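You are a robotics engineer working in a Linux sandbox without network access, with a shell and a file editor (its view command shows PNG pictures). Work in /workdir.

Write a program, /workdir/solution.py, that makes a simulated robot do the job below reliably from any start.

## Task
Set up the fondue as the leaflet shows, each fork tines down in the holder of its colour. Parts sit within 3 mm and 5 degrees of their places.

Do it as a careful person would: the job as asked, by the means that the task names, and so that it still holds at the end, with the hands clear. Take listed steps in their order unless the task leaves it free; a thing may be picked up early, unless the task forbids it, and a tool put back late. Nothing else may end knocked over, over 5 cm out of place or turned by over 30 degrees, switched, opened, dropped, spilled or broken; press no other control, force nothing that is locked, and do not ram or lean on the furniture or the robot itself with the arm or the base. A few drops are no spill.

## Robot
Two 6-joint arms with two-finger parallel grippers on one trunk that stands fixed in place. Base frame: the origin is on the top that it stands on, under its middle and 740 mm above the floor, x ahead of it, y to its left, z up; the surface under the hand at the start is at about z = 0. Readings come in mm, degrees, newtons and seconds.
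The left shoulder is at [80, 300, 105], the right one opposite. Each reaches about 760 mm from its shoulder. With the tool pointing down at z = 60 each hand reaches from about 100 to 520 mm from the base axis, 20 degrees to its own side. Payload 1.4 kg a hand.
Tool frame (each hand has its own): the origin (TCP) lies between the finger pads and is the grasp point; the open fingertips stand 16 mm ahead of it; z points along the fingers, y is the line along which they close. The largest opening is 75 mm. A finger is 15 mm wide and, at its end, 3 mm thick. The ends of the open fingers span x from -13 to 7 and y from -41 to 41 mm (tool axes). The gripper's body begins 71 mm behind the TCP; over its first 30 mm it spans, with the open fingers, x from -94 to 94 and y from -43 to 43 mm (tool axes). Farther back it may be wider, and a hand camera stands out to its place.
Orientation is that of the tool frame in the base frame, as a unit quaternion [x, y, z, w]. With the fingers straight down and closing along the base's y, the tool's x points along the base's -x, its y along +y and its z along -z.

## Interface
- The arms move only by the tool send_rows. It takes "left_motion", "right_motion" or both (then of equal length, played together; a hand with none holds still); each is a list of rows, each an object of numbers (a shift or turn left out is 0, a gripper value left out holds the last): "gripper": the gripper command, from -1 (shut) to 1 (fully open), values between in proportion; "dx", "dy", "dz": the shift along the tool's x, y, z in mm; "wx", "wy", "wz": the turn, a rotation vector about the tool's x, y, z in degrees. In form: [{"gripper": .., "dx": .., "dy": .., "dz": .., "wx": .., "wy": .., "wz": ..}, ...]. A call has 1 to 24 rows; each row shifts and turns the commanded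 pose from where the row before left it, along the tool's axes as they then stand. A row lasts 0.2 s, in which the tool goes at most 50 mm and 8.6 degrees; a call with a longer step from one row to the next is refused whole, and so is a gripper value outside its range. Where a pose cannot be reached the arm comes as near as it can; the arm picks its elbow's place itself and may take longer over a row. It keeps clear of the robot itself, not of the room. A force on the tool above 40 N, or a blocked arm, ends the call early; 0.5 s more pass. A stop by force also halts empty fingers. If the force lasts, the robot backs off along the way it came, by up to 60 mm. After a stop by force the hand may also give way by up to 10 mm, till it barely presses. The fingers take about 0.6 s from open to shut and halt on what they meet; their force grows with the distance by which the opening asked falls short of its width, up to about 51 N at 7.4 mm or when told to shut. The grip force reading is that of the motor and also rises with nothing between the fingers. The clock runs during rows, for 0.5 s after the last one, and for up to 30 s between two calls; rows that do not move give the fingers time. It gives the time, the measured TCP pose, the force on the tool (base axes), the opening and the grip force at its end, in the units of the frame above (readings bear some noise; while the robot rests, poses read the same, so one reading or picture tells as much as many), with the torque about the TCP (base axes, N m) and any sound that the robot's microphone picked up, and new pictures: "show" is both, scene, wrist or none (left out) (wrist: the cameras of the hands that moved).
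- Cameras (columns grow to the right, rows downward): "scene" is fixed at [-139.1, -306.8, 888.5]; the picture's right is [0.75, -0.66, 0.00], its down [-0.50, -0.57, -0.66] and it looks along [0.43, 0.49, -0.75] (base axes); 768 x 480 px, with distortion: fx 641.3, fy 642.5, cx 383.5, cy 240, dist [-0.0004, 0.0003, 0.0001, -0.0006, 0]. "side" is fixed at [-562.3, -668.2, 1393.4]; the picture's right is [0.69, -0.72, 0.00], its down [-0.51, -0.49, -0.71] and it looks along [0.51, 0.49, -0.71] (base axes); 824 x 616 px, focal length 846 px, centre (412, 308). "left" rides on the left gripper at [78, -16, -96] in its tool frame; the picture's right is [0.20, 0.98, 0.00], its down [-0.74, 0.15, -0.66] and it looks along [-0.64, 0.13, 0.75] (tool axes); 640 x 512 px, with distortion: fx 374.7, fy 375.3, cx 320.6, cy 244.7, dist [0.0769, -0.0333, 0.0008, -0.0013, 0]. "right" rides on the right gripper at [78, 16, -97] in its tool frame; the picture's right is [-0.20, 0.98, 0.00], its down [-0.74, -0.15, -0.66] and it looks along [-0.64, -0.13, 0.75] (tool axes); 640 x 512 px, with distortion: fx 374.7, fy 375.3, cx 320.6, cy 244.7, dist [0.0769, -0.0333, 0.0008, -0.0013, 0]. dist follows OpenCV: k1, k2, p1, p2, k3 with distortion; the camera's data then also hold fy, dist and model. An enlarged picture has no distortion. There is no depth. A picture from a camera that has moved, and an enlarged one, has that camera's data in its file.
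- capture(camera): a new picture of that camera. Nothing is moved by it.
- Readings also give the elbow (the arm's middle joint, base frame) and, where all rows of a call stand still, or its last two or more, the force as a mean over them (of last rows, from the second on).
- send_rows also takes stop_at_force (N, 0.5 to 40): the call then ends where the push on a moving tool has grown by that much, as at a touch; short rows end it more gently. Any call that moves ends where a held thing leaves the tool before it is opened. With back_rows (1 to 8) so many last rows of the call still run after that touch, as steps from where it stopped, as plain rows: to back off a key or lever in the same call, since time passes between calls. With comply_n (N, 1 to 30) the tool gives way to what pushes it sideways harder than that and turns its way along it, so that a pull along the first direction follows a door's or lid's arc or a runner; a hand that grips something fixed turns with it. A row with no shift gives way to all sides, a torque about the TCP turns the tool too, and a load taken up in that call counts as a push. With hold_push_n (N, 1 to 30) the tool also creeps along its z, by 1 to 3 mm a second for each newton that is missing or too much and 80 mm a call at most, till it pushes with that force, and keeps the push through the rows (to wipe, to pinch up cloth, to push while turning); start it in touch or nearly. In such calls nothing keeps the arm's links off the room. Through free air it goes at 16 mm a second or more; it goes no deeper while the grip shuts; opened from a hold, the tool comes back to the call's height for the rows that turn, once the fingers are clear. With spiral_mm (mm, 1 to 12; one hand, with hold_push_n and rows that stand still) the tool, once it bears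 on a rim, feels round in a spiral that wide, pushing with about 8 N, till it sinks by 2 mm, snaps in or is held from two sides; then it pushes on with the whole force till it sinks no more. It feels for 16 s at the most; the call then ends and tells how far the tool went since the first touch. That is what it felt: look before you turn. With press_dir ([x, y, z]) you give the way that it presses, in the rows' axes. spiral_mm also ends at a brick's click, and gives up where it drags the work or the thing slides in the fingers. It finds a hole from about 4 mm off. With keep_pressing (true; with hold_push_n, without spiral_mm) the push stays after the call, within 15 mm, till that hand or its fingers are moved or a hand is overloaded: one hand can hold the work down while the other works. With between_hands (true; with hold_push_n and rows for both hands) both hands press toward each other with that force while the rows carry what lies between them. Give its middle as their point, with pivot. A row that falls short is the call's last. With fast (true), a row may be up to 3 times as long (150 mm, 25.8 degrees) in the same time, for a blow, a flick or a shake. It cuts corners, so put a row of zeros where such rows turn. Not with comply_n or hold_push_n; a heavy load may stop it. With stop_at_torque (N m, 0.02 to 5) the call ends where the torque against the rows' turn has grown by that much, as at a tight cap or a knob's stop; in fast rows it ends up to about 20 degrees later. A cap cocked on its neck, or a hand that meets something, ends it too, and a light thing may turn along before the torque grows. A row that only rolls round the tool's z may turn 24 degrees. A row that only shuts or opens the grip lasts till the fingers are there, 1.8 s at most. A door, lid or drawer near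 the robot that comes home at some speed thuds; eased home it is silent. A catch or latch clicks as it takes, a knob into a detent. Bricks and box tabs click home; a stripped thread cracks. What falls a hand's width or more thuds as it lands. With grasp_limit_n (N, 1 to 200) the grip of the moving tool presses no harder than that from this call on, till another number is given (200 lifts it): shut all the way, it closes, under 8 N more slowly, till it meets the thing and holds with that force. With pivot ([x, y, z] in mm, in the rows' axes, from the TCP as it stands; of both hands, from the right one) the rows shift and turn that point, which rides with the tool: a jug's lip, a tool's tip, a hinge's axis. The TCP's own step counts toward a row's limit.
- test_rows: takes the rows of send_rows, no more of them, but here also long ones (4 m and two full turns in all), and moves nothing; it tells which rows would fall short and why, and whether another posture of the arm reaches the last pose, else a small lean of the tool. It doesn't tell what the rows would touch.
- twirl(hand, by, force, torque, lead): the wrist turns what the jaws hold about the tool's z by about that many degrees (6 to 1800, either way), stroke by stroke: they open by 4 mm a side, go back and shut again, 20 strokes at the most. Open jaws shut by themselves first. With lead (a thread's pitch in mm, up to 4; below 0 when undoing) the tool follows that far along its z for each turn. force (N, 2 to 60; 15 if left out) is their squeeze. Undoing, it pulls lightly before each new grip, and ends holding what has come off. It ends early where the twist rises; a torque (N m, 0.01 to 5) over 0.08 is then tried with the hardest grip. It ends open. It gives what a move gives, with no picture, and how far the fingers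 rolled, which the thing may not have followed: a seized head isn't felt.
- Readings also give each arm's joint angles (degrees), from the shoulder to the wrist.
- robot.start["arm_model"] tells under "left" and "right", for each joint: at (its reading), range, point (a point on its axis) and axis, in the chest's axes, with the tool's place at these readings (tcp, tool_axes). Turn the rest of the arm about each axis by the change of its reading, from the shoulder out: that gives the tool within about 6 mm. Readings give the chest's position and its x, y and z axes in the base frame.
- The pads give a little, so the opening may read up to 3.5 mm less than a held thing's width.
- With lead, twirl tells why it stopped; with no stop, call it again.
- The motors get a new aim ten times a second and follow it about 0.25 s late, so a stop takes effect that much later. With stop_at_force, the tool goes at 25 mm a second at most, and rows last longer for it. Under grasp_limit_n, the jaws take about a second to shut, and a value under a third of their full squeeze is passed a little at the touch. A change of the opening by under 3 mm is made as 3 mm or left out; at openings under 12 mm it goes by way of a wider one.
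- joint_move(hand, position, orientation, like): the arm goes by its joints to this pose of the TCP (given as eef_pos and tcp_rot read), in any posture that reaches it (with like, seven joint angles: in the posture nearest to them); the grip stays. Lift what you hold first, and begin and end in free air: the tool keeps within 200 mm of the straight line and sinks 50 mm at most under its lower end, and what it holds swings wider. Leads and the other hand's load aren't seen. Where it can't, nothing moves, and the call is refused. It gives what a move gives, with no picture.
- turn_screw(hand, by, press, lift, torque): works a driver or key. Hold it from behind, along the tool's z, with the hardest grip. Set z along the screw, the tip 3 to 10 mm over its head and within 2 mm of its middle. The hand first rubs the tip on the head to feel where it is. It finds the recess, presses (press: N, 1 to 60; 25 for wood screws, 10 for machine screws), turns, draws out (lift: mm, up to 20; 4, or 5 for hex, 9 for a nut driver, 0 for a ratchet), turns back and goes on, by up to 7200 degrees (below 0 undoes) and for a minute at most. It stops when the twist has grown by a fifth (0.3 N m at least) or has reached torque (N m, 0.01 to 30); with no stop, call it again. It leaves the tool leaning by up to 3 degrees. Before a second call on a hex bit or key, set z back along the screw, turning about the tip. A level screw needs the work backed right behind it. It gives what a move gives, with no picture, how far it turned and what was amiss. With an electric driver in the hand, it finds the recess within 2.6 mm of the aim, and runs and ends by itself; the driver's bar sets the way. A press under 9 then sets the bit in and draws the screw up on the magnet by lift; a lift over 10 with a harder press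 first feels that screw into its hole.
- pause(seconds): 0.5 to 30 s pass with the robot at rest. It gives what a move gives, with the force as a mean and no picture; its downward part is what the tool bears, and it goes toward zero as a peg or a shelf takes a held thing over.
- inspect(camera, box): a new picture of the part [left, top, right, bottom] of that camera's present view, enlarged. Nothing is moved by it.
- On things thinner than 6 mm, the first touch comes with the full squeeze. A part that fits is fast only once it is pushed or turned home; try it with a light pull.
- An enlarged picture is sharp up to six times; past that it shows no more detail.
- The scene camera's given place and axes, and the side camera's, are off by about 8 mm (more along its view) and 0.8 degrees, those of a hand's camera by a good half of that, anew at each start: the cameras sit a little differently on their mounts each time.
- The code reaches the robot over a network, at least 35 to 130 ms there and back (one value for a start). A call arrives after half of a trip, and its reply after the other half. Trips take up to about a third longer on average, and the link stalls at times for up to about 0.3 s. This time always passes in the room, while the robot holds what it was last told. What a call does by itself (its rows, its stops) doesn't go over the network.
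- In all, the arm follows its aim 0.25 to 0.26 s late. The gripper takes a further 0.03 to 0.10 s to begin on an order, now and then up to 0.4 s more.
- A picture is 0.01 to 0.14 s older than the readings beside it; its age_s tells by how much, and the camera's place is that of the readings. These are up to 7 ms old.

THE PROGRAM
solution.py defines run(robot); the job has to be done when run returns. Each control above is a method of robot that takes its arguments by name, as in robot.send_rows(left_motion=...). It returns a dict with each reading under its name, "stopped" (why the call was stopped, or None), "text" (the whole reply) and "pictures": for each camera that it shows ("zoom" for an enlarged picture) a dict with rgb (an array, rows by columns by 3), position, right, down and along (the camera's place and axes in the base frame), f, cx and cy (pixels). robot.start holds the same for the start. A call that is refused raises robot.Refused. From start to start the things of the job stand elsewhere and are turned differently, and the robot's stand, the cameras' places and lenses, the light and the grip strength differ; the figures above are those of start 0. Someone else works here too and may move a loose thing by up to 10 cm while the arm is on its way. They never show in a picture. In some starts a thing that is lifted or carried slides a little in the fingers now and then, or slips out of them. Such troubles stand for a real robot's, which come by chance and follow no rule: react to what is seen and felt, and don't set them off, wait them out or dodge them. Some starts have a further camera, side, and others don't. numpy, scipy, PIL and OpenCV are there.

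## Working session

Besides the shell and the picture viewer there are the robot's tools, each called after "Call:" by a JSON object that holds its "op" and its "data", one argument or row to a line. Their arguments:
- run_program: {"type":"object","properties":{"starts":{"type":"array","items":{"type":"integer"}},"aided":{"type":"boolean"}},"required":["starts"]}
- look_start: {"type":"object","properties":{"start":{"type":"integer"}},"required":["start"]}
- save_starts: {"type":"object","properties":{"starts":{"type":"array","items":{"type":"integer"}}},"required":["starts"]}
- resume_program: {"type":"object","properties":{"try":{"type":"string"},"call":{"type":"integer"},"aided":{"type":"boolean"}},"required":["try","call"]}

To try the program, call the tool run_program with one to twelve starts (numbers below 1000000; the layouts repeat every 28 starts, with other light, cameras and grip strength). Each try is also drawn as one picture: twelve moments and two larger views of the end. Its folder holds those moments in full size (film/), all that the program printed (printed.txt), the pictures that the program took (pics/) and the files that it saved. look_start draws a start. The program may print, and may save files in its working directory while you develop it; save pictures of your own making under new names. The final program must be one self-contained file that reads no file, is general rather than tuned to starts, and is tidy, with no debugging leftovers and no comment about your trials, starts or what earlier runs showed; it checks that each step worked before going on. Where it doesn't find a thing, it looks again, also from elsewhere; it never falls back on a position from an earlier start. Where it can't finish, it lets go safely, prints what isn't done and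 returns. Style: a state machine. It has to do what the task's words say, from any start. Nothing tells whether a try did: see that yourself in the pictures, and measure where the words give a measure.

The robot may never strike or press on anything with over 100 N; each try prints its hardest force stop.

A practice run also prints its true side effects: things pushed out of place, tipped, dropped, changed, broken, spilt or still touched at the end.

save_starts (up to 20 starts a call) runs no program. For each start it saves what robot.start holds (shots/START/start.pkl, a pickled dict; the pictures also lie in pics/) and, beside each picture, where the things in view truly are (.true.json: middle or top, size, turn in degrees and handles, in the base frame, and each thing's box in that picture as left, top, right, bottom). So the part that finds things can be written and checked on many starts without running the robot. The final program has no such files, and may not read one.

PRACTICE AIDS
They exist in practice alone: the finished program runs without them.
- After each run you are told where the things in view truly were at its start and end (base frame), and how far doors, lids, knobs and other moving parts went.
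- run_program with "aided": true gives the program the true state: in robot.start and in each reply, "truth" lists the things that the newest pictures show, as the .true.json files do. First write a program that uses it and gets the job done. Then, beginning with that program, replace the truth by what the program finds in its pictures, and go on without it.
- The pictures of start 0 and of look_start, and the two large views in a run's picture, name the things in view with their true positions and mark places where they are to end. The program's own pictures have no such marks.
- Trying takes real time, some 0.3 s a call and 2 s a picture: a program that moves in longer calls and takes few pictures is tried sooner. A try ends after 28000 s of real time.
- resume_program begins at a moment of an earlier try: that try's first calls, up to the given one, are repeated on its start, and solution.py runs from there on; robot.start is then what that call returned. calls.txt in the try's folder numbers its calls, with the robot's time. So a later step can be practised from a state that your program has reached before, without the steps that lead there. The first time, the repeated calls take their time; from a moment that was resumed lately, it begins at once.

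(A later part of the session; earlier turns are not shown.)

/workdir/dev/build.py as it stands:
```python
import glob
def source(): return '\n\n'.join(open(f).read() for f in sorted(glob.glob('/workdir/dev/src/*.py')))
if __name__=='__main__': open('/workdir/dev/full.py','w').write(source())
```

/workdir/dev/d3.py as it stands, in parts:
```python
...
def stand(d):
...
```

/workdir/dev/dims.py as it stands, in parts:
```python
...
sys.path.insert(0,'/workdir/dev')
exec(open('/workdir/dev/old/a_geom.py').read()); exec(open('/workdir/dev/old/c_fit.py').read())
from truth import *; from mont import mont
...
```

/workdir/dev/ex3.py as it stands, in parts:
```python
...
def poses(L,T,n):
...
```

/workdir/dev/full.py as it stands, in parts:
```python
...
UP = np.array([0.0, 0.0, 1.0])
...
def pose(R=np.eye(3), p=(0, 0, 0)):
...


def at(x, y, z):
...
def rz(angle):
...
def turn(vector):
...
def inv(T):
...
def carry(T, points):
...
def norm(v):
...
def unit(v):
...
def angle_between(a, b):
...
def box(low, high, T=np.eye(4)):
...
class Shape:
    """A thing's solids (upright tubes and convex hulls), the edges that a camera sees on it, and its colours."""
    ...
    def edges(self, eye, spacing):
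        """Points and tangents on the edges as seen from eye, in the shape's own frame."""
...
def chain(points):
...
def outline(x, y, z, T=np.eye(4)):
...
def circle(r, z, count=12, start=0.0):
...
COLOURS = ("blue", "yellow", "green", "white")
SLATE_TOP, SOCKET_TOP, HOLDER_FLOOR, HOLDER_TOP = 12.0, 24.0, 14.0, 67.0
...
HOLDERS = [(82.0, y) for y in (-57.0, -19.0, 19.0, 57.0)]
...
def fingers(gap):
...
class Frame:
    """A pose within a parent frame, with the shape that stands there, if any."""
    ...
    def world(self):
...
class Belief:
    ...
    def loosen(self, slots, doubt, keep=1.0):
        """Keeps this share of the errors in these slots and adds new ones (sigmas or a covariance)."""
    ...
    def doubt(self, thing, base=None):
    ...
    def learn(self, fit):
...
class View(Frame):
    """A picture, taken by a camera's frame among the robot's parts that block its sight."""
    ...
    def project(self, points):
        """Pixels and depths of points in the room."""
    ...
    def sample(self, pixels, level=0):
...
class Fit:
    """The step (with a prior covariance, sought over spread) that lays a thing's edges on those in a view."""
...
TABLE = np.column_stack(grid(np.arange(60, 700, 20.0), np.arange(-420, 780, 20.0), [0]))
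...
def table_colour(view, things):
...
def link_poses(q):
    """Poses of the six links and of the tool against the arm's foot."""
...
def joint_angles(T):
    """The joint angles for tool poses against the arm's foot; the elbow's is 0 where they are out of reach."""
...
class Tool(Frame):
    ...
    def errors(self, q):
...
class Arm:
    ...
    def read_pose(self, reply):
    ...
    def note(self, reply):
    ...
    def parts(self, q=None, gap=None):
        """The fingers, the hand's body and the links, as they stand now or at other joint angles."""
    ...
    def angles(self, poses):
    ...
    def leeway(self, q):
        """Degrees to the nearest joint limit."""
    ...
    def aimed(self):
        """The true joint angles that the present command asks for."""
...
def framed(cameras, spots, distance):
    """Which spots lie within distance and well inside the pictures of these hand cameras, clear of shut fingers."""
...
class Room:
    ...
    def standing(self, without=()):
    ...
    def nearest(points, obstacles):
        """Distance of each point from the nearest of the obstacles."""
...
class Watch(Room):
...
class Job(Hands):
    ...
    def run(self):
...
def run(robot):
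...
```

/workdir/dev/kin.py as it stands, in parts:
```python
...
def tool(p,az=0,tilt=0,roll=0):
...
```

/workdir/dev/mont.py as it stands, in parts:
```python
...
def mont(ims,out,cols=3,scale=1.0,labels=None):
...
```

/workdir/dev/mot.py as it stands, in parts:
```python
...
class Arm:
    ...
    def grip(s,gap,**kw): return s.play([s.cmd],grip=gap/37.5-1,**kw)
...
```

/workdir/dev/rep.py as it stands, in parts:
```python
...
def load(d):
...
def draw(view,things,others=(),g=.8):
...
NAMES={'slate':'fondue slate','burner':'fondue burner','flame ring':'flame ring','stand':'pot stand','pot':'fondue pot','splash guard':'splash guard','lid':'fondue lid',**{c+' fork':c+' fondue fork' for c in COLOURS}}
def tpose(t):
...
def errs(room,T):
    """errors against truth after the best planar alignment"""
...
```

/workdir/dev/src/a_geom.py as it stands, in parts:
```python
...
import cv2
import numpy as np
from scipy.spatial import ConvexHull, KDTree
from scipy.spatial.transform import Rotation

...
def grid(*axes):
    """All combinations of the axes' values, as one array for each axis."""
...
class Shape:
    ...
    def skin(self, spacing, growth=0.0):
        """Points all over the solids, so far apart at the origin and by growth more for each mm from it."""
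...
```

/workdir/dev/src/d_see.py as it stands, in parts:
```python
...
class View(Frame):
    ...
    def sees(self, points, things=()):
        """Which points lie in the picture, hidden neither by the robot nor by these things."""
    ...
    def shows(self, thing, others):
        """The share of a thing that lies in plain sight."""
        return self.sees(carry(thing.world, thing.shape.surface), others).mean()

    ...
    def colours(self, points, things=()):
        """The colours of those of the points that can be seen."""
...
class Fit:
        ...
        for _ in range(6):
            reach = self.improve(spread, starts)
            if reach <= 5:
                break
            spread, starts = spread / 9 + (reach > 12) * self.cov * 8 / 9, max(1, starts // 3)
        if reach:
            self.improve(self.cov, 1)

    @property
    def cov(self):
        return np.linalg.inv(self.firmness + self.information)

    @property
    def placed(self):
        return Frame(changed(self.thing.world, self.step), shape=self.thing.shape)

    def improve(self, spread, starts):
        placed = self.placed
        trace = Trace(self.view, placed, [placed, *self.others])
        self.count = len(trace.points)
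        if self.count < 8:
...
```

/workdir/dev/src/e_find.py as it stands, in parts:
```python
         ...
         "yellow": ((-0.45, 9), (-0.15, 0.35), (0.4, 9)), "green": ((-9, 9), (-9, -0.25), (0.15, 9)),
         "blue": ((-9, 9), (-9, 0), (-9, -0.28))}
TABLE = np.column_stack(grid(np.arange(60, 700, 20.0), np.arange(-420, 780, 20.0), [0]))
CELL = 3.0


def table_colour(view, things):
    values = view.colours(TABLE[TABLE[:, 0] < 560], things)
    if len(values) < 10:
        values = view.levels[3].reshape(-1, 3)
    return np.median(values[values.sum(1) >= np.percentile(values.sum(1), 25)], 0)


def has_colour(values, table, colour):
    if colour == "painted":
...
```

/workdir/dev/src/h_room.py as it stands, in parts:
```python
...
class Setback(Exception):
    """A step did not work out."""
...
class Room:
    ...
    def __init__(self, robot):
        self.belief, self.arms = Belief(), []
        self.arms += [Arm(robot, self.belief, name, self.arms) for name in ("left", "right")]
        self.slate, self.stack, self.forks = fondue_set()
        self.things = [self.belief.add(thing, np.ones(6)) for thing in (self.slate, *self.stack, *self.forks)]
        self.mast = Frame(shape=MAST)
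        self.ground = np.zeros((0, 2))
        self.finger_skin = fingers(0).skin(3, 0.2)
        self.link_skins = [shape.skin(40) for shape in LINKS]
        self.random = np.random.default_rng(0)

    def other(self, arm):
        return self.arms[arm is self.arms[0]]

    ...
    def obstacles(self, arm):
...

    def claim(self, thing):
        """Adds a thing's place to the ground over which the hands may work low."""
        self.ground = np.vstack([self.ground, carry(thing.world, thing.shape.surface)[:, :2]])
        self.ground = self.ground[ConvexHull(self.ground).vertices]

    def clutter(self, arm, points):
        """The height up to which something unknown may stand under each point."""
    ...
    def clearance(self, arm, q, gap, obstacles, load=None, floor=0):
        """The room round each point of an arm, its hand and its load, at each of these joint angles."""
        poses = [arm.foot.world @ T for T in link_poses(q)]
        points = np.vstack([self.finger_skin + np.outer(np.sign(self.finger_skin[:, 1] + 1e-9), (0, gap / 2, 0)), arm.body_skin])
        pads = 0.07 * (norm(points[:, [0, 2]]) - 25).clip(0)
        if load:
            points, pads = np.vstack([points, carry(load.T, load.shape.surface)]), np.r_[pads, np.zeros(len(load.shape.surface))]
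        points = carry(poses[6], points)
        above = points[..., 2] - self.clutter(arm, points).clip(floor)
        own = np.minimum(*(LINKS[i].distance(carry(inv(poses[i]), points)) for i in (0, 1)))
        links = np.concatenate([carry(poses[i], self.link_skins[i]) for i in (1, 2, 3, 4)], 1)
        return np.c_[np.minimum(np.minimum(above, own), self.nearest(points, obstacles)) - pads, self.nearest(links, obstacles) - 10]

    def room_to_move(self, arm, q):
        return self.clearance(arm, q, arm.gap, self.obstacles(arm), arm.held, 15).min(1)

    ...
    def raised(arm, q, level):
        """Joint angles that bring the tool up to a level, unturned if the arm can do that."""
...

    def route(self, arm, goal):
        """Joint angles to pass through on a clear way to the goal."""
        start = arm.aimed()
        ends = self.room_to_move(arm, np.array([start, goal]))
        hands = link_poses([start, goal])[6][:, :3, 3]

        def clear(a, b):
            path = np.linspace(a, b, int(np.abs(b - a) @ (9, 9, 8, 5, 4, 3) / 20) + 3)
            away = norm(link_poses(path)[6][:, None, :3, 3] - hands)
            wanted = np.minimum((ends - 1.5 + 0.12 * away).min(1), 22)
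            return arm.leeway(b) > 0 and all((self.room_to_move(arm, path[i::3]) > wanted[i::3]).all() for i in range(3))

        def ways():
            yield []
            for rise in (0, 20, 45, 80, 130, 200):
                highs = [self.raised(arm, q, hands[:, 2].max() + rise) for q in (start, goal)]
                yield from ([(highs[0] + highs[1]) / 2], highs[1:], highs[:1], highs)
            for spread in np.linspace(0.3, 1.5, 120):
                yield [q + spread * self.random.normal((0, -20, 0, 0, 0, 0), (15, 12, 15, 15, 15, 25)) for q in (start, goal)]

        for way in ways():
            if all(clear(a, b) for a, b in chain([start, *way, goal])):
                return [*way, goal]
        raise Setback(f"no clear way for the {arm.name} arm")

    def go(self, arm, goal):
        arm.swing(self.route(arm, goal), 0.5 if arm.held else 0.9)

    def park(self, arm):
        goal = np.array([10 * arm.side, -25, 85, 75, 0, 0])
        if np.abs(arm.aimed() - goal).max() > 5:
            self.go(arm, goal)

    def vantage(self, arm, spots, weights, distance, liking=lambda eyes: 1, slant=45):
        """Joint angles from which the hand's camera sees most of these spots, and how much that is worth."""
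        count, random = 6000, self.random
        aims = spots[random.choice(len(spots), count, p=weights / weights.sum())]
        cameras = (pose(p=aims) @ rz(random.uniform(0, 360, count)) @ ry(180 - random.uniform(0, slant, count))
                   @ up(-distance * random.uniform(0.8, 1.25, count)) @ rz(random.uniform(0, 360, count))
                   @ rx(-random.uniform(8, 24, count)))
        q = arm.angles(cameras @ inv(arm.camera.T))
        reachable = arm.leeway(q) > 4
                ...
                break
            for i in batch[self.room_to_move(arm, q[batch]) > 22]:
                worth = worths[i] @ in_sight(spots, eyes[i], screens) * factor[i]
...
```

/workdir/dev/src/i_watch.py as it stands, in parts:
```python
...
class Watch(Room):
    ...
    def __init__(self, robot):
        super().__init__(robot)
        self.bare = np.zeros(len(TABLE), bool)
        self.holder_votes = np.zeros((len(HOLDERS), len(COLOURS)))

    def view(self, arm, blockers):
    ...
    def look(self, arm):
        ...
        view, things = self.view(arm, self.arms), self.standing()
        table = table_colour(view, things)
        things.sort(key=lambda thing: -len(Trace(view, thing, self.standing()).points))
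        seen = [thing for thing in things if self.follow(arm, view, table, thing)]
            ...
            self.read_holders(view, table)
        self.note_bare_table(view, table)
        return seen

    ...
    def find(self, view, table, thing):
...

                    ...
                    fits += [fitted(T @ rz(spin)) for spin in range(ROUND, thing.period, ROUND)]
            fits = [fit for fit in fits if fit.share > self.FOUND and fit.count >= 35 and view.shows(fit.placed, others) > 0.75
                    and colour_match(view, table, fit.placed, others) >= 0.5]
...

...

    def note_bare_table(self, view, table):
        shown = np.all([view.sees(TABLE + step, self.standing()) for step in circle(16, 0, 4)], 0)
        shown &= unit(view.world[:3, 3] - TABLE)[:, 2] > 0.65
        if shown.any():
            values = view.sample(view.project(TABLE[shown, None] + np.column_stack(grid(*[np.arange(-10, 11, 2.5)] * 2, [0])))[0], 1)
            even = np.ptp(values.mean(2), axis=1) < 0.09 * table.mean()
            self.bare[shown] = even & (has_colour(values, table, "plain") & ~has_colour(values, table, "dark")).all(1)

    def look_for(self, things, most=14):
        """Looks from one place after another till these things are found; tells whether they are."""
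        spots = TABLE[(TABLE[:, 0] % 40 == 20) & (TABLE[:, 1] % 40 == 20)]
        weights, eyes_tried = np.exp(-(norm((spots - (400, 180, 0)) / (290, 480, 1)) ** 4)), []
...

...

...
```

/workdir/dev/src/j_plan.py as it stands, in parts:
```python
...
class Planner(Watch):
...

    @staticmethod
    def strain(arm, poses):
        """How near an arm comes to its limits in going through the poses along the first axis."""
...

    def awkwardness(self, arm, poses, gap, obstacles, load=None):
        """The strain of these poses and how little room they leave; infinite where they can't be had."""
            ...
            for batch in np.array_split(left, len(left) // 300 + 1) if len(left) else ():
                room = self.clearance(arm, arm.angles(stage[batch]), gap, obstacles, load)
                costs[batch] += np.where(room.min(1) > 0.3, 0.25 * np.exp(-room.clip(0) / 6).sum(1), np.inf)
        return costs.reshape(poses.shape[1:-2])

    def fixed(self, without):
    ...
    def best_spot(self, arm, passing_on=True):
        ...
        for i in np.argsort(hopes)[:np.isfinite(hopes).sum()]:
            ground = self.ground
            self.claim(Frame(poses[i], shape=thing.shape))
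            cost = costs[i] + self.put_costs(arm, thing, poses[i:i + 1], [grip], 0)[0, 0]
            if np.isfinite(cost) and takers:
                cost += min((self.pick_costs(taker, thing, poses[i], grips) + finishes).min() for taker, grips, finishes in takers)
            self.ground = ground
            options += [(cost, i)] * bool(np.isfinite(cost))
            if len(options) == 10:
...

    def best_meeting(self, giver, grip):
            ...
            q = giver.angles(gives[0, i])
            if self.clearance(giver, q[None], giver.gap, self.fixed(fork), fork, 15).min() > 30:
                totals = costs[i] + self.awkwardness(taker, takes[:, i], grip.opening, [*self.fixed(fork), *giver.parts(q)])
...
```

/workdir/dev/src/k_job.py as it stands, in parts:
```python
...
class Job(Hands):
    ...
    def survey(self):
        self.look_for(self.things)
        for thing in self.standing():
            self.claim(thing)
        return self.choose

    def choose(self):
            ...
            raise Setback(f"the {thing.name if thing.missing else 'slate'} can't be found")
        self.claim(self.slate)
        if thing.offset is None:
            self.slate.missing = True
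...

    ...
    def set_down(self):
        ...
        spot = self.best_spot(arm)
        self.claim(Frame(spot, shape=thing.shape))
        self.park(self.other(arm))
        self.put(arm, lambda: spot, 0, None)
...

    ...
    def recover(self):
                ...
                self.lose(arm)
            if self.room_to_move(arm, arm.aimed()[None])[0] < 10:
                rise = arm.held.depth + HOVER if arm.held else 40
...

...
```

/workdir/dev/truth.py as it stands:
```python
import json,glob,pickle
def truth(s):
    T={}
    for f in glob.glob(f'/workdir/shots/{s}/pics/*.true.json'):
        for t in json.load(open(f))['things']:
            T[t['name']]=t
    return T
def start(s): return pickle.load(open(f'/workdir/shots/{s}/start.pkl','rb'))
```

```bash
cd /workdir/dev; cat > sim.py <<'E'
"""Kinematic dry run of the planner with true places."""
from rep import *
from truth import start
import sys,json,traceback
def extras(s,T):
    l=s%28; off={1:(0,200),10:(50,250),5:(-50,-50)}.get(l,(-50,0) if l in(7,8,11,13,14,19,20,22,23) else (0,0))
    wedge=Shape(hulls=[np.vstack([box((-210,-96,0),(210,96,2)),box((-210,20,263),(210,96,265))])])
    wedge2=Shape(hulls=[np.vstack([box((-210,-96,0),(210,96,2)),box((-210,20,263),(210,96,265))])])
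    X={'mill':Frame(at(236+off[0],-406+off[1],0),shape=Shape(hulls=[box((-65,-67,0),(65,67,125)),box((-90,-14,100),(14,14,145))])),
       'cone':Frame(at(288+off[0],-286+off[1],0),shape=Shape([(0,0,0,17,0,33)])),
       'leafM':Frame(at(446+off[0],-496+off[1],0)@rz(-109),shape=wedge),
       'leafF':Frame(at(612,176,0)@rz(-94) if l==5 else at(694+off[0],232+off[1],0)@rz(-109),shape=wedge)}
    mid=np.mean([T[c+' fondue fork']['centre'] for c in COLOURS],0)
    X['rest']=Frame(at(mid[0],mid[1],0)@rz(T['blue fondue fork']['yaw'])@at(0,-10,0),shape=Shape(hulls=[box((-67,-60,0),(67,60,4)),box((-67,-52,0),(67,-44,12)),box((-67,34,0),(67,42,12))]))
    return X
class Fake:
    class Refused(Exception): pass
    def __init__(s,st): s.start=st; s.r={k:v for k,v in st.items() if k!='pictures'}; s.r['stopped']=None; s.rows=0; s.calls=0; s.worst={}
    def send_rows(s,left_motion=None,right_motion=None,**o):
        J=s.job; arm=J.arms[left_motion is None]; n=arm.name; T=arm.read_pose(s.r); qs=[]; s.calls+=1
        for r in left_motion or right_motion:
            d=np.array([r[k] for k in('dx','dy','dz','wx','wy','wz')]); assert norm(d[:3])<=50 and norm(d[3:])<=8.6,d
            T=T@pose(turn(d[3:]),d[:3]); s.rows+=1; qs.append(joint_angles(inv(arm.drawn_foot)@T)+arm.tool.errors(arm.tool.read))
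            if 'gripper' in r:
                g=(r['gripper']+1)*37.5; s.r[n+'_finger_gap']=max(g,s.width) if g==0 else g
        s.r[n+'_eef_pos']=T[:3,3]; s.r[n+'_tcp_rot']=Rotation.from_matrix(T[:3,:3]).as_quat()
        qs=np.array(qs); poses=[arm.foot.world@T for T in link_poses(qs)]
        pts=np.vstack([J.finger_skin+np.outer(np.sign(J.finger_skin[:,1]+1e-9),(0,arm.gap/2,0)),arm.body_skin]+([carry(arm.held.T,arm.held.shape.surface)] if arm.held else []))
        P=np.concatenate([carry(poses[6],pts)]+[carry(poses[i],J.link_skins[i]) for i in(1,2,3,4)],1)
        for k,o in s.X.items():
            if k=='rest' and J.thing in J.forks: continue
            d=J.nearest(P,[o]).min()
            if d<s.worst.get(k,(45,))[0]: s.worst[k]=(round(d),n[0],J.thing.name if J.thing else 'survey')
        return dict(s.r)
class Dry(Job):
    def sight_fingers(s,arm): return True
    def look(s,arm):
        s.looks+=1; seen=[]
        for t in s.things:
            if not t.known and framed(arm.camera.world,carry(s.truth[t],[t.shape.middle]),600)[0]:
                t.T=s.truth[t]; t.known=True
            if t.known: t.missing=False; seen.append(t)
        s.bare=(s.nearest(TABLE+(0,0,1),[*arm.robot.X.values(),*s.things[:0]])>12)&(TABLE[:,0]<640)&(TABLE[:,0]>110)
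        for f,h in zip(s.forks,HOLDERS): f.offset=(*h,HOLDER_FLOOR)
        return seen
    def grasp(s,arm,thing,grip):
        arm.robot.width=grip.width; tilt=angle_between((thing.world@grip.pose)[:3,2],-UP)
        s.story.append('%s:%s%d'%(thing.name[:3] if grip.kind!='take' else '>',arm.name[0].upper(),tilt)); return super().grasp(arm,thing,grip)
    def set_down(s): r=super().set_down(); s.story.append('(%d,%d)'%tuple(carry(s.thing.world,s.thing.shape.middle)[:2])); return r
    def witness(s,arm):
        o=super().witness(arm); foot=arm.held.world[:3,3]; across=unit(np.cross(arm.camera.world[:3,3]-foot,UP)); e=o.camera.world[:3,3]
        s.story.append('w%d/%d'%(10*abs(unit(e-foot)@across),norm(e-foot))); return o
if __name__=='__main__':
  for s in map(int,sys.argv[1:]):
    T=truth(s); 
    for o in (s+28,s-28):
        if 0<=o<40: T={**truth(o),**T}
    if any(n not in T for n in NAMES.values()): print(s,'no truth',[n for n in NAMES.values() if n not in T]); continue
    R=Fake(start(s)); J=Dry(R); R.job=J; R.X=extras(s,T); J.looks=0; J.story=[]; t0=time.time()
    J.truth={t:tpose(T[NAMES[t.name]]) for t in J.things}
    J.run(); print(s,' '.join(J.story),'|',R.calls,R.rows,J.looks,'%ds'%(time.time()-t0),{k:v for k,v in R.worst.items() if v[0]<20},flush=True)
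E
timeout 550 python sim.py 0
```

```text
Setback in hand_over: no clear way for the left arm
The fondue is set up.
0 bur:L20 fla:L19 sta:L29 pot:R40 (219,179) pot:L30 spl:R19 (219,-159) spl:L29 lid:L29 blu:R28 w8/341 yel:R12 w8/268 gre:R23 >:L93 w9/327 whi:R15 >:L91 >:L71 w9/411 | 247 1905 129 18s {'leafM': (4, 'r', 'splash guard'), 'leafF': (0, 'r', 'pot')}
```

```bash
cd /workdir/dev; cat > t5.py <<'E'
from sim import *
ims=[]
for s,ks in ((7,(6,7,9)),(1,(6,7,8))):
    D=load(f'../runs/008_start{s}'); r=Rb(); r.start=D['start']; room=Watch(r); T=truth(s); B=room.belief; X=extras(s,T)
    for t in room.things:
        t.T=tpose(T[NAMES[t.name]]); t.known=True; B.loosen(t.slots,[1,1,1,1,1,1] if 'fork' in t.name else [.5,.5,.3,.2,.2,1],0)
    for rep in range(2):
      for k,l in enumerate(D['log']):
        arm=room.arms[l['arm']=='right']; arm.note(l['reply'])
        if l['tag']=='gap': continue
        v=View(l['pic'],arm.camera,arm.parts()); tab=table_colour(v,room.things)
        for t in room.things[:7]:
            f=Fit(v,t,room.standing([t]),B.doubt(t,v),starts=80)
            if f.share>.75 and f.count>40: B.learn(f)
        if rep and k in ks:
            im=v.rgb.copy()
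            for n in('leafM','leafF'):
                for a,b in outline(210,96,0)+outline(210,38,265,at(0,58,0))+[((x,-96,0),(x,20,265)) for x in(-210,210)]+[((x,96,0),(x,96,265)) for x in(-210,210)]:
                    p,d=v.project(carry(X[n].world,np.linspace(a,b,60)))
                    for u in p[d>30]: cv2.circle(im,(int(u[0]),int(u[1])),1,(0,255,255),-1)
            ims.append(im)
mont(ims,'a',3,.8)
E
python t5.py
```

```text
(no output)
```

View /workdir/view/a.png

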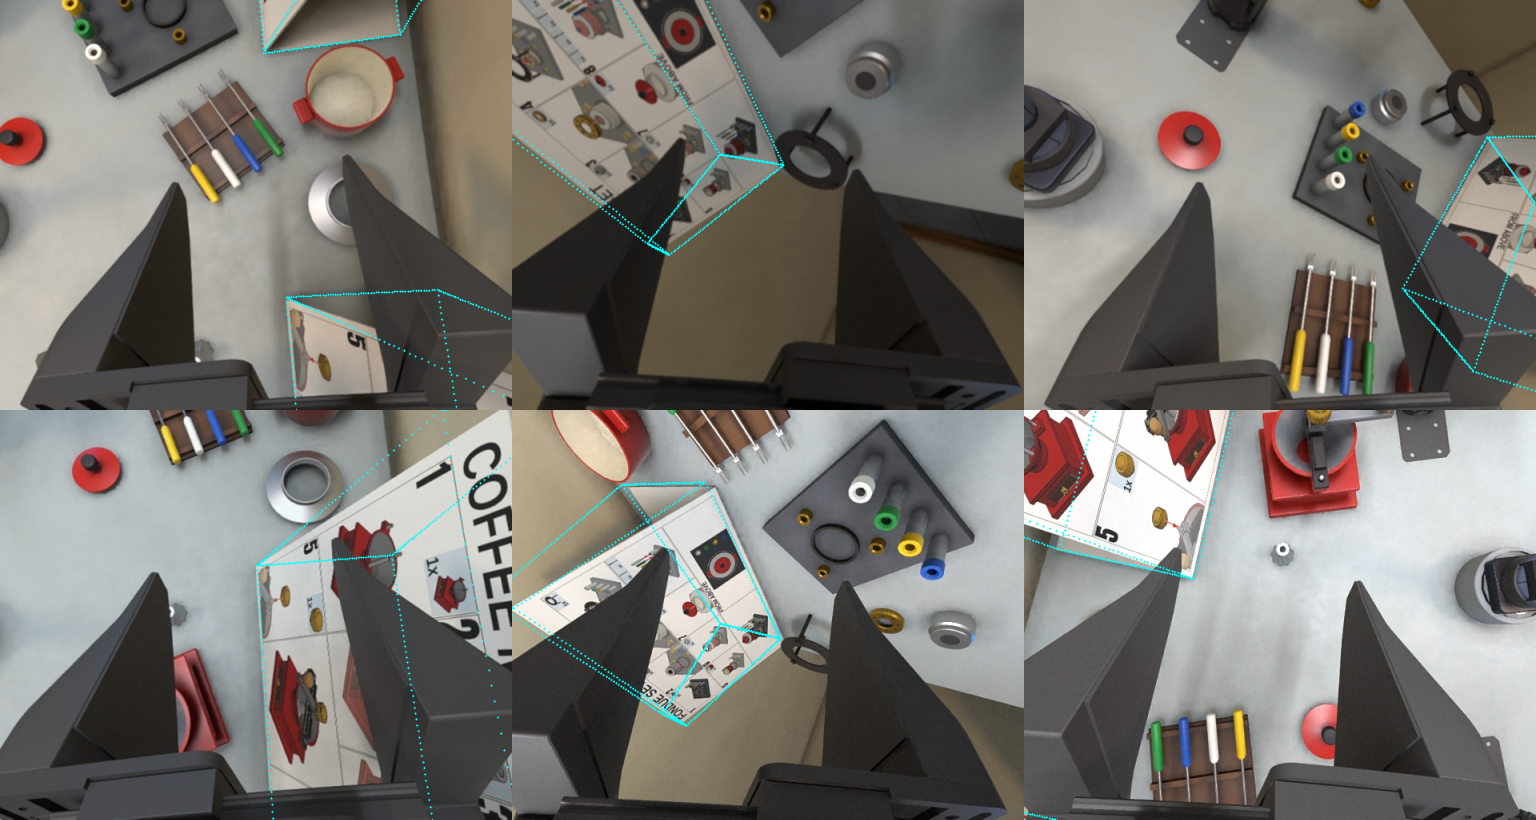

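```bash
cd /workdir/dev; python - <<'E'
p='/workdir/dev/src/'
def sub(f,a,b,n=1):
    s=open(p+f).read(); assert a in s,(f,a); open(p+f,'w').write(s.replace(a,b))
sub('a_geom.py','import numpy as np\n','import numpy as np\nfrom scipy import ndimage\n')
sub('e_find.py','''TABLE = np.column_stack(grid(np.arange(60, 700, 20.0), np.arange(-420, 780, 20.0), [0]))
CELL = 3.0
''','''TABLE_STEP, TABLE_SIZE = 20.0, (34, 62)
TABLE = np.column_stack(grid(*map(np.arange, TABLE_SIZE), [0])) * TABLE_STEP + (40, -440, 0)
CELL = 3.0
''')
sub('e_find.py','''         "blue": ((-9, 9), (-9, 0), (-9, -0.28))}''','''         "blue": ((-9, 9), (-9, 0), (-9, -0.28)), "table": ((-0.5, 0.25), (-0.1, 0.1), (-0.13, 0.13))}''')
sub('i_watch.py','''        if shown.any():
            values = view.sample(view.project(TABLE[shown, None] + np.column_stack(grid(*[np.arange(-10, 11, 2.5)] * 2, [0])))[0], 1)
            even = np.ptp(values.mean(2), axis=1) < 0.09 * table.mean()
            self.bare[shown] = even & (has_colour(values, table, "plain") & ~has_colour(values, table, "dark")).all(1)
''','''        if shown.any():
            values = view.sample(view.project(TABLE[shown, None] + np.column_stack(grid(*[np.arange(-10, 11, 2.5)] * 2, [0])))[0], 1)
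            self.bare[shown] |= (np.ptp(values.mean(2), axis=1) < 0.08 * table.mean()) & has_colour(values, table, "table").all(1)
        self.claim(self.standing())
''')
sub('i_watch.py','        self.bare = np.zeros(len(TABLE), bool)\n','')
sub('i_watch.py','(TABLE[:, 0] % 40 == 20) & (TABLE[:, 1] % 40 == 20)','(TABLE % (2 * TABLE_STEP) == 0).all(1)')
s=open(p+'h_room.py').read()
a=s.index('    def claim'); b=s.index('    @staticmethod\n    def nearest')
s=s[:a]+'''    def claim(self, things):
        """Maps the ground that is bare or under these things; something unknown may stand on the rest, if that is wide."""
        for thing in things:
            self.under |= KDTree(carry(thing.world, thing.shape.surface)[:, :2]).query(TABLE[:, :2])[0] < 14
        unknown = np.pad(~(self.bare | self.under).reshape(TABLE_SIZE), 3, constant_values=True)
        unknown = ndimage.binary_opening(unknown, np.ones((3, 3)))[3:-3, 3:-3]
        if not unknown.all():
            signed = ndimage.distance_transform_edt(~unknown) - ndimage.distance_transform_edt(unknown)
            self.openness = TABLE_STEP * (signed - np.sign(signed) / 2)

    def room_from_clutter(self, arm, points):
        """Distance of each point from where something unknown may stand."""
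        reach = norm(points[..., :2] - arm.foot.world[:2, 3])
        height = np.clip(self.LOW_CLUTTER + 1.4 * (reach - 330), self.LOW_CLUTTER, self.HIGH_CLUTTER)
        cells = np.moveaxis((points - TABLE[0])[..., :2] / TABLE_STEP, -1, 0)
        return np.maximum(points[..., 2] - height, ndimage.map_coordinates(self.openness, cells, order=1, cval=-60))

'''+s[b:]
s=s.replace('''        self.ground = np.zeros((0, 2))
''','''        self.bare, self.under = np.zeros((2, len(TABLE)), bool)
        self.openness = np.full(TABLE_SIZE, -60.0)
''')
s=s.replace('''"""The room round each point of an arm, its hand and its load, at each of these joint angles."""''','''"""The room round each point of an arm, its hand and its load at these joint angles: from what is known, and from clutter."""''')
s=s.replace('''        above = points[..., 2] - self.clutter(arm, points).clip(floor)
''','')
s=s.replace('''        return np.c_[np.minimum(np.minimum(above, own), self.nearest(points, obstacles)) - pads, self.nearest(links, obstacles) - 10]
''','''        room = np.minimum(np.minimum(points[..., 2] - floor, own), self.nearest(points, obstacles)) - pads
        return np.c_[room, self.nearest(links, obstacles) - 10], self.room_from_clutter(arm, points)
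''')
s=s.replace('''        return self.clearance(arm, q, arm.gap, self.obstacles(arm), arm.held, 15).min(1)''','''        return [room.min(1) for room in self.clearance(arm, q, arm.gap, self.obstacles(arm), arm.held, 15)]''')
a=s.index('    def route'); b=s.index('    def go(')
s=s[:a]+'''    def route(self, arm, goal):
        """Joint angles to pass through on a clear way to the goal, the one that keeps best away from clutter."""
        start = arm.aimed()
        ends = self.room_to_move(arm, np.array([start, goal]))[0]
        hands = link_poses([start, goal])[6][:, :3, 3]

        def cost(way):
            path = np.vstack([np.linspace(a, b, int(np.abs(b - a) @ (9, 9, 8, 5, 4, 3) / 20) + 3) for a, b in chain([start, *way, goal])])
            away = norm(link_poses(path)[6][:, None, :3, 3] - hands)
            wanted, total = np.minimum((ends - 1.5 + 0.12 * away).min(1), 22), len(path)
            for i in range(3):
                room, from_clutter = self.room_to_move(arm, path[i::3])
                if (room < wanted[i::3]).any() or (arm.leeway(np.array([goal, *way])) < 0).any():
                    return np.inf, np.inf
                total += 0.5 * (25 - from_clutter).clip(0).sum()
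            return total, total - len(path)

        def ways():
            yield []
            for rise in (0, 20, 45, 80, 130, 200):
                highs = [self.raised(arm, q, hands[:, 2].max() + rise) for q in (start, goal)]
                yield from ([(highs[0] + highs[1]) / 2], highs[1:], highs[:1], highs)
            for spread in np.linspace(0.3, 1.5, 120):
                yield [q + spread * self.random.normal((0, -20, 0, 0, 0, 0), (15, 12, 15, 15, 15, 25)) for q in (start, goal)]

        least, best = np.inf, None
        for count, way in enumerate(ways()):
            total, exposure = cost(way)
            if total < least:
                least, best = total, way
            if exposure < 10 or count > 24 and least < np.inf:
                break
        if best is None:
            raise Setback(f"no clear way for the {arm.name} arm")
        return [*best, goal]

'''+s[b:]
s=s.replace('self.room_to_move(arm, q[batch]) > 22','np.minimum(*self.room_to_move(arm, q[batch])) > 22')
open(p+'h_room.py','w').write(s)
sub('j_plan.py','''                room = self.clearance(arm, arm.angles(stage[batch]), gap, obstacles, load)
                costs[batch] += np.where(room.min(1) > 0.3, 0.25 * np.exp(-room.clip(0) / 6).sum(1), np.inf)
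''','''                room, from_clutter = self.clearance(arm, arm.angles(stage[batch]), gap, obstacles)
                costs[batch] += np.where(room.min(1) > 0.3, 0.25 * np.exp(-room.clip(0) / 6).sum(1), np.inf)
                costs[batch] += 0.02 * (20 - from_clutter).clip(0, 60).sum(1)
''')
sub('j_plan.py','gap, obstacles, load=None):','gap, obstacles):')
sub('j_plan.py','''            ground = self.ground
            self.claim(Frame(poses[i], shape=thing.shape))
''','')
sub('j_plan.py','            self.ground = ground\n','')
sub('j_plan.py','if self.clearance(giver, q[None], giver.gap, self.fixed(fork), fork, 15).min() > 30:','if min(room.min() for room in self.clearance(giver, q[None], giver.gap, self.fixed(fork), fork)) > 30:')
sub('k_job.py','''        for thing in self.standing():
            self.claim(thing)
''','')
sub('k_job.py','        self.claim(self.slate)\n','')
sub('k_job.py','        self.claim(thing)\n','')
sub('k_job.py','        self.claim(Frame(spot, shape=thing.shape))\n','')
sub('k_job.py','arm.aimed()[None])[0] < 10','arm.aimed()[None])[0][0] < 10')
sub('i_watch.py','self.claim(self.standing())','self.claim([thing for thing in self.standing() if thing.parent is None])')
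E
python build.py; cat > t6.py <<'E'
from sim import *
ims=[]
def mapim(room,X):
    im=np.zeros((*TABLE_SIZE,3),np.uint8); im[room.openness>0]=(70,70,70); im[room.under.reshape(TABLE_SIZE)]=(0,0,200); im[room.bare.reshape(TABLE_SIZE)]=(200,200,200)
    im=cv2.resize(im,None,fx=6,fy=6,interpolation=0)
    for o in X.values():
        P=carry(o.world,o.shape.skin(12))[:,:2]; P=P[ConvexHull(P).vertices]
        cv2.polylines(im,[((P-TABLE[0,:2]+10)*.3)[:,::-1].astype(np.int32)],True,(255,0,0))
    return im[::-1,::-1]
if __name__=='__main__':
  for s in (1,10,5,7,3,14,16,20):
    D=load(f'../runs/008_start{s}'); r=Rb(); r.start=D['start']; room=Watch(r); T=truth(s); B=room.belief; X=extras(s,T); line=''
    for k,l in enumerate(D['log']):
        arm=room.arms[l['arm']=='right']; arm.note(l['reply'])
        if l['tag']=='gap':
            if arm.gap>30:
                v=View(l['pic'],arm.camera,[]); tips=Frame(parent=arm.tool,shape=fingers(arm.gap)); f=Fit(v,tips,[],B.doubt(tips,v),starts=60); B.learn(f)
            continue
        room.view=lambda arm,bl: View(l['pic'],arm.camera,[p for a in bl for p in a.parts()])
        room.look(arm); line+=' %d'%sum(t.missing for t in room.things)
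    e=errs(room,T)[0]; print(s,line,[t.name for t in room.things if t.missing],{k:v for k,v in e.items() if np.abs(v).max()>1.8},[f.offset and f.offset[1] for f in room.forks])
    ims.append(mapim(room,X))
  mont(ims,'a',4)
E
python t6.py
```

```text
1  9 7 7 5 3 2 0 0 0 [] {'slate': [7.6, -0.6, 0.1], 'burner': [3.5, -1.0, 0.1], 'flame ring': [4.3, -0.5, -0.0], 'stand': [3.0, 2.5, -0.1], 'pot': [11.8, 3.4, -0.1], 'splash guard': [15.8, 2.4, 0.0], 'lid': [11.6, -4.1, -0.0], 'blue fork': [12.5, 0.2, 0.3], 'yellow fork': [12.6, -1.0, -0.4], 'green fork': [-95.4, -1.0, -0.4], 'white fork': [12.5, -0.3, 0.3]} [-57.0, -19.0, 19.0, 57.0]
10  10 5 1 0 2 1 1 1 0 [] {} [-57.0, -19.0, 19.0, 57.0]
5  5 4 3 1 1 1 1 1 2 ['flame ring', 'green fork'] {'slate': [-4.1, 2.4, 0.3], 'burner': [-3.4, 0.9, -0.0], 'flame ring': [-2.0, 1.8, -0.0], 'pot': [-9.3, -1.2, 0.1], 'splash guard': [-10.1, -0.1, -0.0], 'lid': [-8.7, 4.0, -0.1], 'blue fork': [-8.4, 1.3, -0.1], 'yellow fork': [62.7, -10.7, -0.1], 'green fork': [-7.7, 1.0, -0.2], 'white fork': [-7.8, 1.7, 0.1]} [-57.0, -19.0, 19.0, 57.0]
7  5 3 4 3 2 2 2 2 2 ['slate', 'green fork'] {'flame ring': [-1.4, 2.7, -0.0], 'splash guard': [1.6, -1.9, -0.0]} [None, None, None, None]
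3  6 4 2 1 2 1 0 0 0 [] {} [-57.0, -19.0, 19.0, 57.0]
14  5 3 1 1 1 1 1 1 1 ['green fork'] {} [-57.0, -19.0, 19.0, 57.0]
16  5 3 2 2 1 1 1 1 1 ['green fork'] {'green fork': [-0.5, 1.9, -0.2]} [-57.0, -19.0, 19.0, 57.0]
20  5 5 4 1 0 0 0 0 0 [] {} [-57.0, -19.0, 19.0, 57.0]
```

View /workdir/view/a.png

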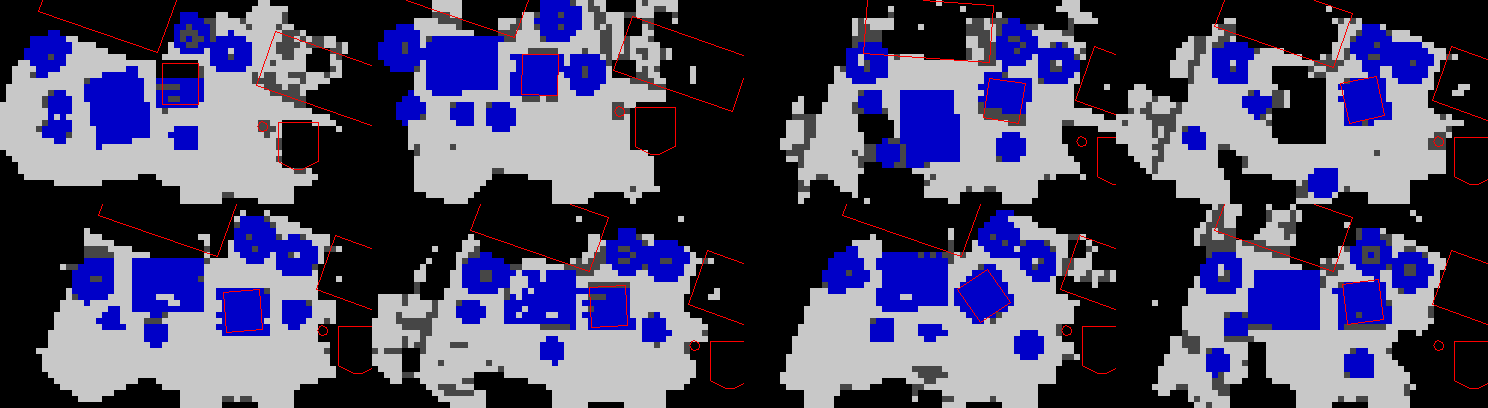

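```bash
cd /workdir/dev; python - <<'E'
p='/workdir/dev/src/'
def sub(f,a,b,n=1):
    s=open(p+f).read(); assert a in s,(f,a); open(p+f,'w').write(s.replace(a,b))
sub('d_see.py','''        """The share of a thing that lies in plain sight."""
        return self.sees(carry(thing.world, thing.shape.surface), others).mean()''','''        """The share of a thing's edges that lies in the picture with nothing else before it."""
        points = thing.shape.edges(carry(inv(thing.world), self.world[:3, 3]), 4)[0]
        return self.sees(carry(thing.world, points), others).mean()''')
sub('e_find.py','''def table_colour(view, things):
    values = view.colours(TABLE[TABLE[:, 0] < 560], things)
    if len(values) < 10:
        values = view.levels[3].reshape(-1, 3)
    return np.median(values[values.sum(1) >= np.percentile(values.sum(1), 25)], 0)


''','')
sub('i_watch.py','''        table = table_colour(view, things)
''','''        table = self.table_colour(view)
''')
sub('i_watch.py','self.note_bare_table(view, table)','self.note_bare_table(view)')
sub('i_watch.py','fit.count >= 35 and view.shows(fit.placed, others) > 0.75','(fit.count > 150 or view.shows(fit.placed, others) > 0.8)')
s=open(p+'i_watch.py').read(); a=s.index('    def note_bare_table'); b=s.index('    def look_for')
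s=s[:a]+'''    def table_colour(self, view, sure=False):
        """The table's colour in a view: where it is known to be bare, else beside the things, else (unless sure) anywhere."""
        beside = ndimage.binary_dilation(self.under.reshape(TABLE_SIZE), iterations=2).ravel() & ~self.under
        for spots in (self.bare, beside) if sure else (self.bare, beside, TABLE[:, 0] < 560):
            values = view.colours(TABLE[spots], self.standing())
            if len(values) >= 20:
                return np.median(values[values.sum(1) >= np.percentile(values.sum(1), 20)], 0)
        return None if sure else np.median(view.levels[3], (0, 1))

    def note_bare_table(self, view):
        self.claim([thing for thing in self.standing() if thing.parent is None])
        table = self.table_colour(view, True)
        shown = np.all([view.sees(TABLE + step, self.standing()) for step in circle(16, 0, 4)], 0)
        shown &= unit(view.world[:3, 3] - TABLE)[:, 2] > 0.6
        if shown.any() and table is not None:
            values = view.sample(view.project(TABLE[shown, None] + np.column_stack(grid(*[np.arange(-10, 11, 2.5)] * 2, [0])))[0], 1)
            bare = ~shown
            bare[shown] = (np.ptp(values.mean(2), axis=1) < 0.08 * table.mean()) & has_colour(values, table, "table").all(1)
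            bare = ndimage.binary_opening(bare.reshape(TABLE_SIZE), np.ones((3, 3))).ravel()
            self.bare_votes = np.clip(self.bare_votes + shown * np.where(bare, 1, -0.6), -3, 3)
            self.claim([])

'''+s[b:]
open(p+'i_watch.py','w').write(s)
sub('h_room.py','        self.bare, self.under = np.zeros((2, len(TABLE)), bool)\n','        self.bare_votes, self.under = np.zeros(len(TABLE)), np.zeros(len(TABLE), bool)\n')
sub('h_room.py','    def other(self','''    @property
    def bare(self):
        return self.bare_votes > 0

    def other(self''')
sub('e_find.py','"table": ((-0.5, 0.25)','"table": ((-0.42, 0.22)')
E
python build.py; python - <<'E'
s=open('t6.py').read()
s=s.replace("        room.look(arm);","        seen=room.look(arm)\n        if room.forks[2].known and room.forks[2].missing and len(crops)<8:\n            v=room.view(arm,room.arms); c=v.project(carry(room.forks[2].world,(0,0,80)))[0].astype(int)\n            if v.shows(room.forks[2],[])>.7: crops.append(cv2.resize(cv2.getRectSubPix(draw(v,room.forks[2:3],room.standing()),(186,186),tuple(map(float,c))),None,fx=2,fy=2))\n       ")
s=s.replace("ims=[]\n","ims=[]; crops=[]\n").replace("mont(ims,'a',4)","mont(ims,'a',4); crops and mont(crops,'b',4)")
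open('t6.py','w').write(s)
E
python t6.py
```

```text
1  9 7 7 5 3 2 1 0 0 [] {'slate': [7.5, -0.6, 0.1], 'burner': [3.4, -0.9, 0.1], 'flame ring': [4.2, -0.4, -0.0], 'stand': [2.8, 2.4, -0.1], 'pot': [11.3, 2.3, 0.0], 'splash guard': [16.1, 2.4, -0.1], 'lid': [11.7, -4.0, -0.0], 'blue fork': [12.9, 0.4, -0.2], 'yellow fork': [12.7, -0.7, -0.4], 'green fork': [-95.3, -0.7, -0.4], 'white fork': [12.8, -0.1, -0.1]} [-57.0, -19.0, 19.0, 57.0]
10  10 5 4 3 3 1 1 1 1 ['green fork'] {} [-57.0, -19.0, 19.0, 57.0]
5  5 4 3 1 1 1 1 1 2 ['flame ring', 'green fork'] {'slate': [-4.1, 2.4, 0.3], 'burner': [-3.4, 0.9, -0.0], 'flame ring': [-2.0, 1.8, -0.0], 'pot': [-9.3, -1.2, 0.1], 'splash guard': [-10.1, -0.1, -0.0], 'lid': [-8.7, 4.0, -0.1], 'blue fork': [-8.4, 1.3, -0.1], 'yellow fork': [62.7, -10.7, -0.1], 'green fork': [-7.7, 1.0, -0.2], 'white fork': [-7.8, 1.7, 0.1]} [-57.0, -19.0, 19.0, 57.0]
7  5 3 3 2 1 1 1 1 1 ['green fork'] {} [-57.0, -19.0, 19.0, 57.0]
3  5 3 2 0 1 1 0 0 0 [] {'slate': [-5.1, -1.1, 0.5], 'burner': [-4.3, 0.5, -0.0], 'flame ring': [-2.4, 0.6, -0.2], 'stand': [-2.7, -0.6, -0.2], 'pot': [-8.6, -2.5, -0.1], 'splash guard': [-8.9, -1.5, 0.0], 'lid': [-8.9, -0.4, -0.0], 'blue fork': [-7.3, -0.1, 1.4], 'yellow fork': [63.7, 5.4, 1.2], 'green fork': [-7.2, 0.4, 0.0], 'white fork': [-8.2, -0.7, 1.8]} [-57.0, -19.0, 19.0, 57.0]
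14  5 3 1 1 1 1 1 1 1 ['green fork'] {} [-57.0, -19.0, 19.0, 57.0]
16  5 2 3 3 2 1 1 1 1 ['green fork'] {'blue fork': [0.4, -1.4, 2.0], 'green fork': [-0.5, 2.2, -0.3]} [-57.0, -19.0, 19.0, 57.0]
20  5 5 4 1 0 0 0 0 0 [] {} [-57.0, -19.0, 19.0, 57.0]
```

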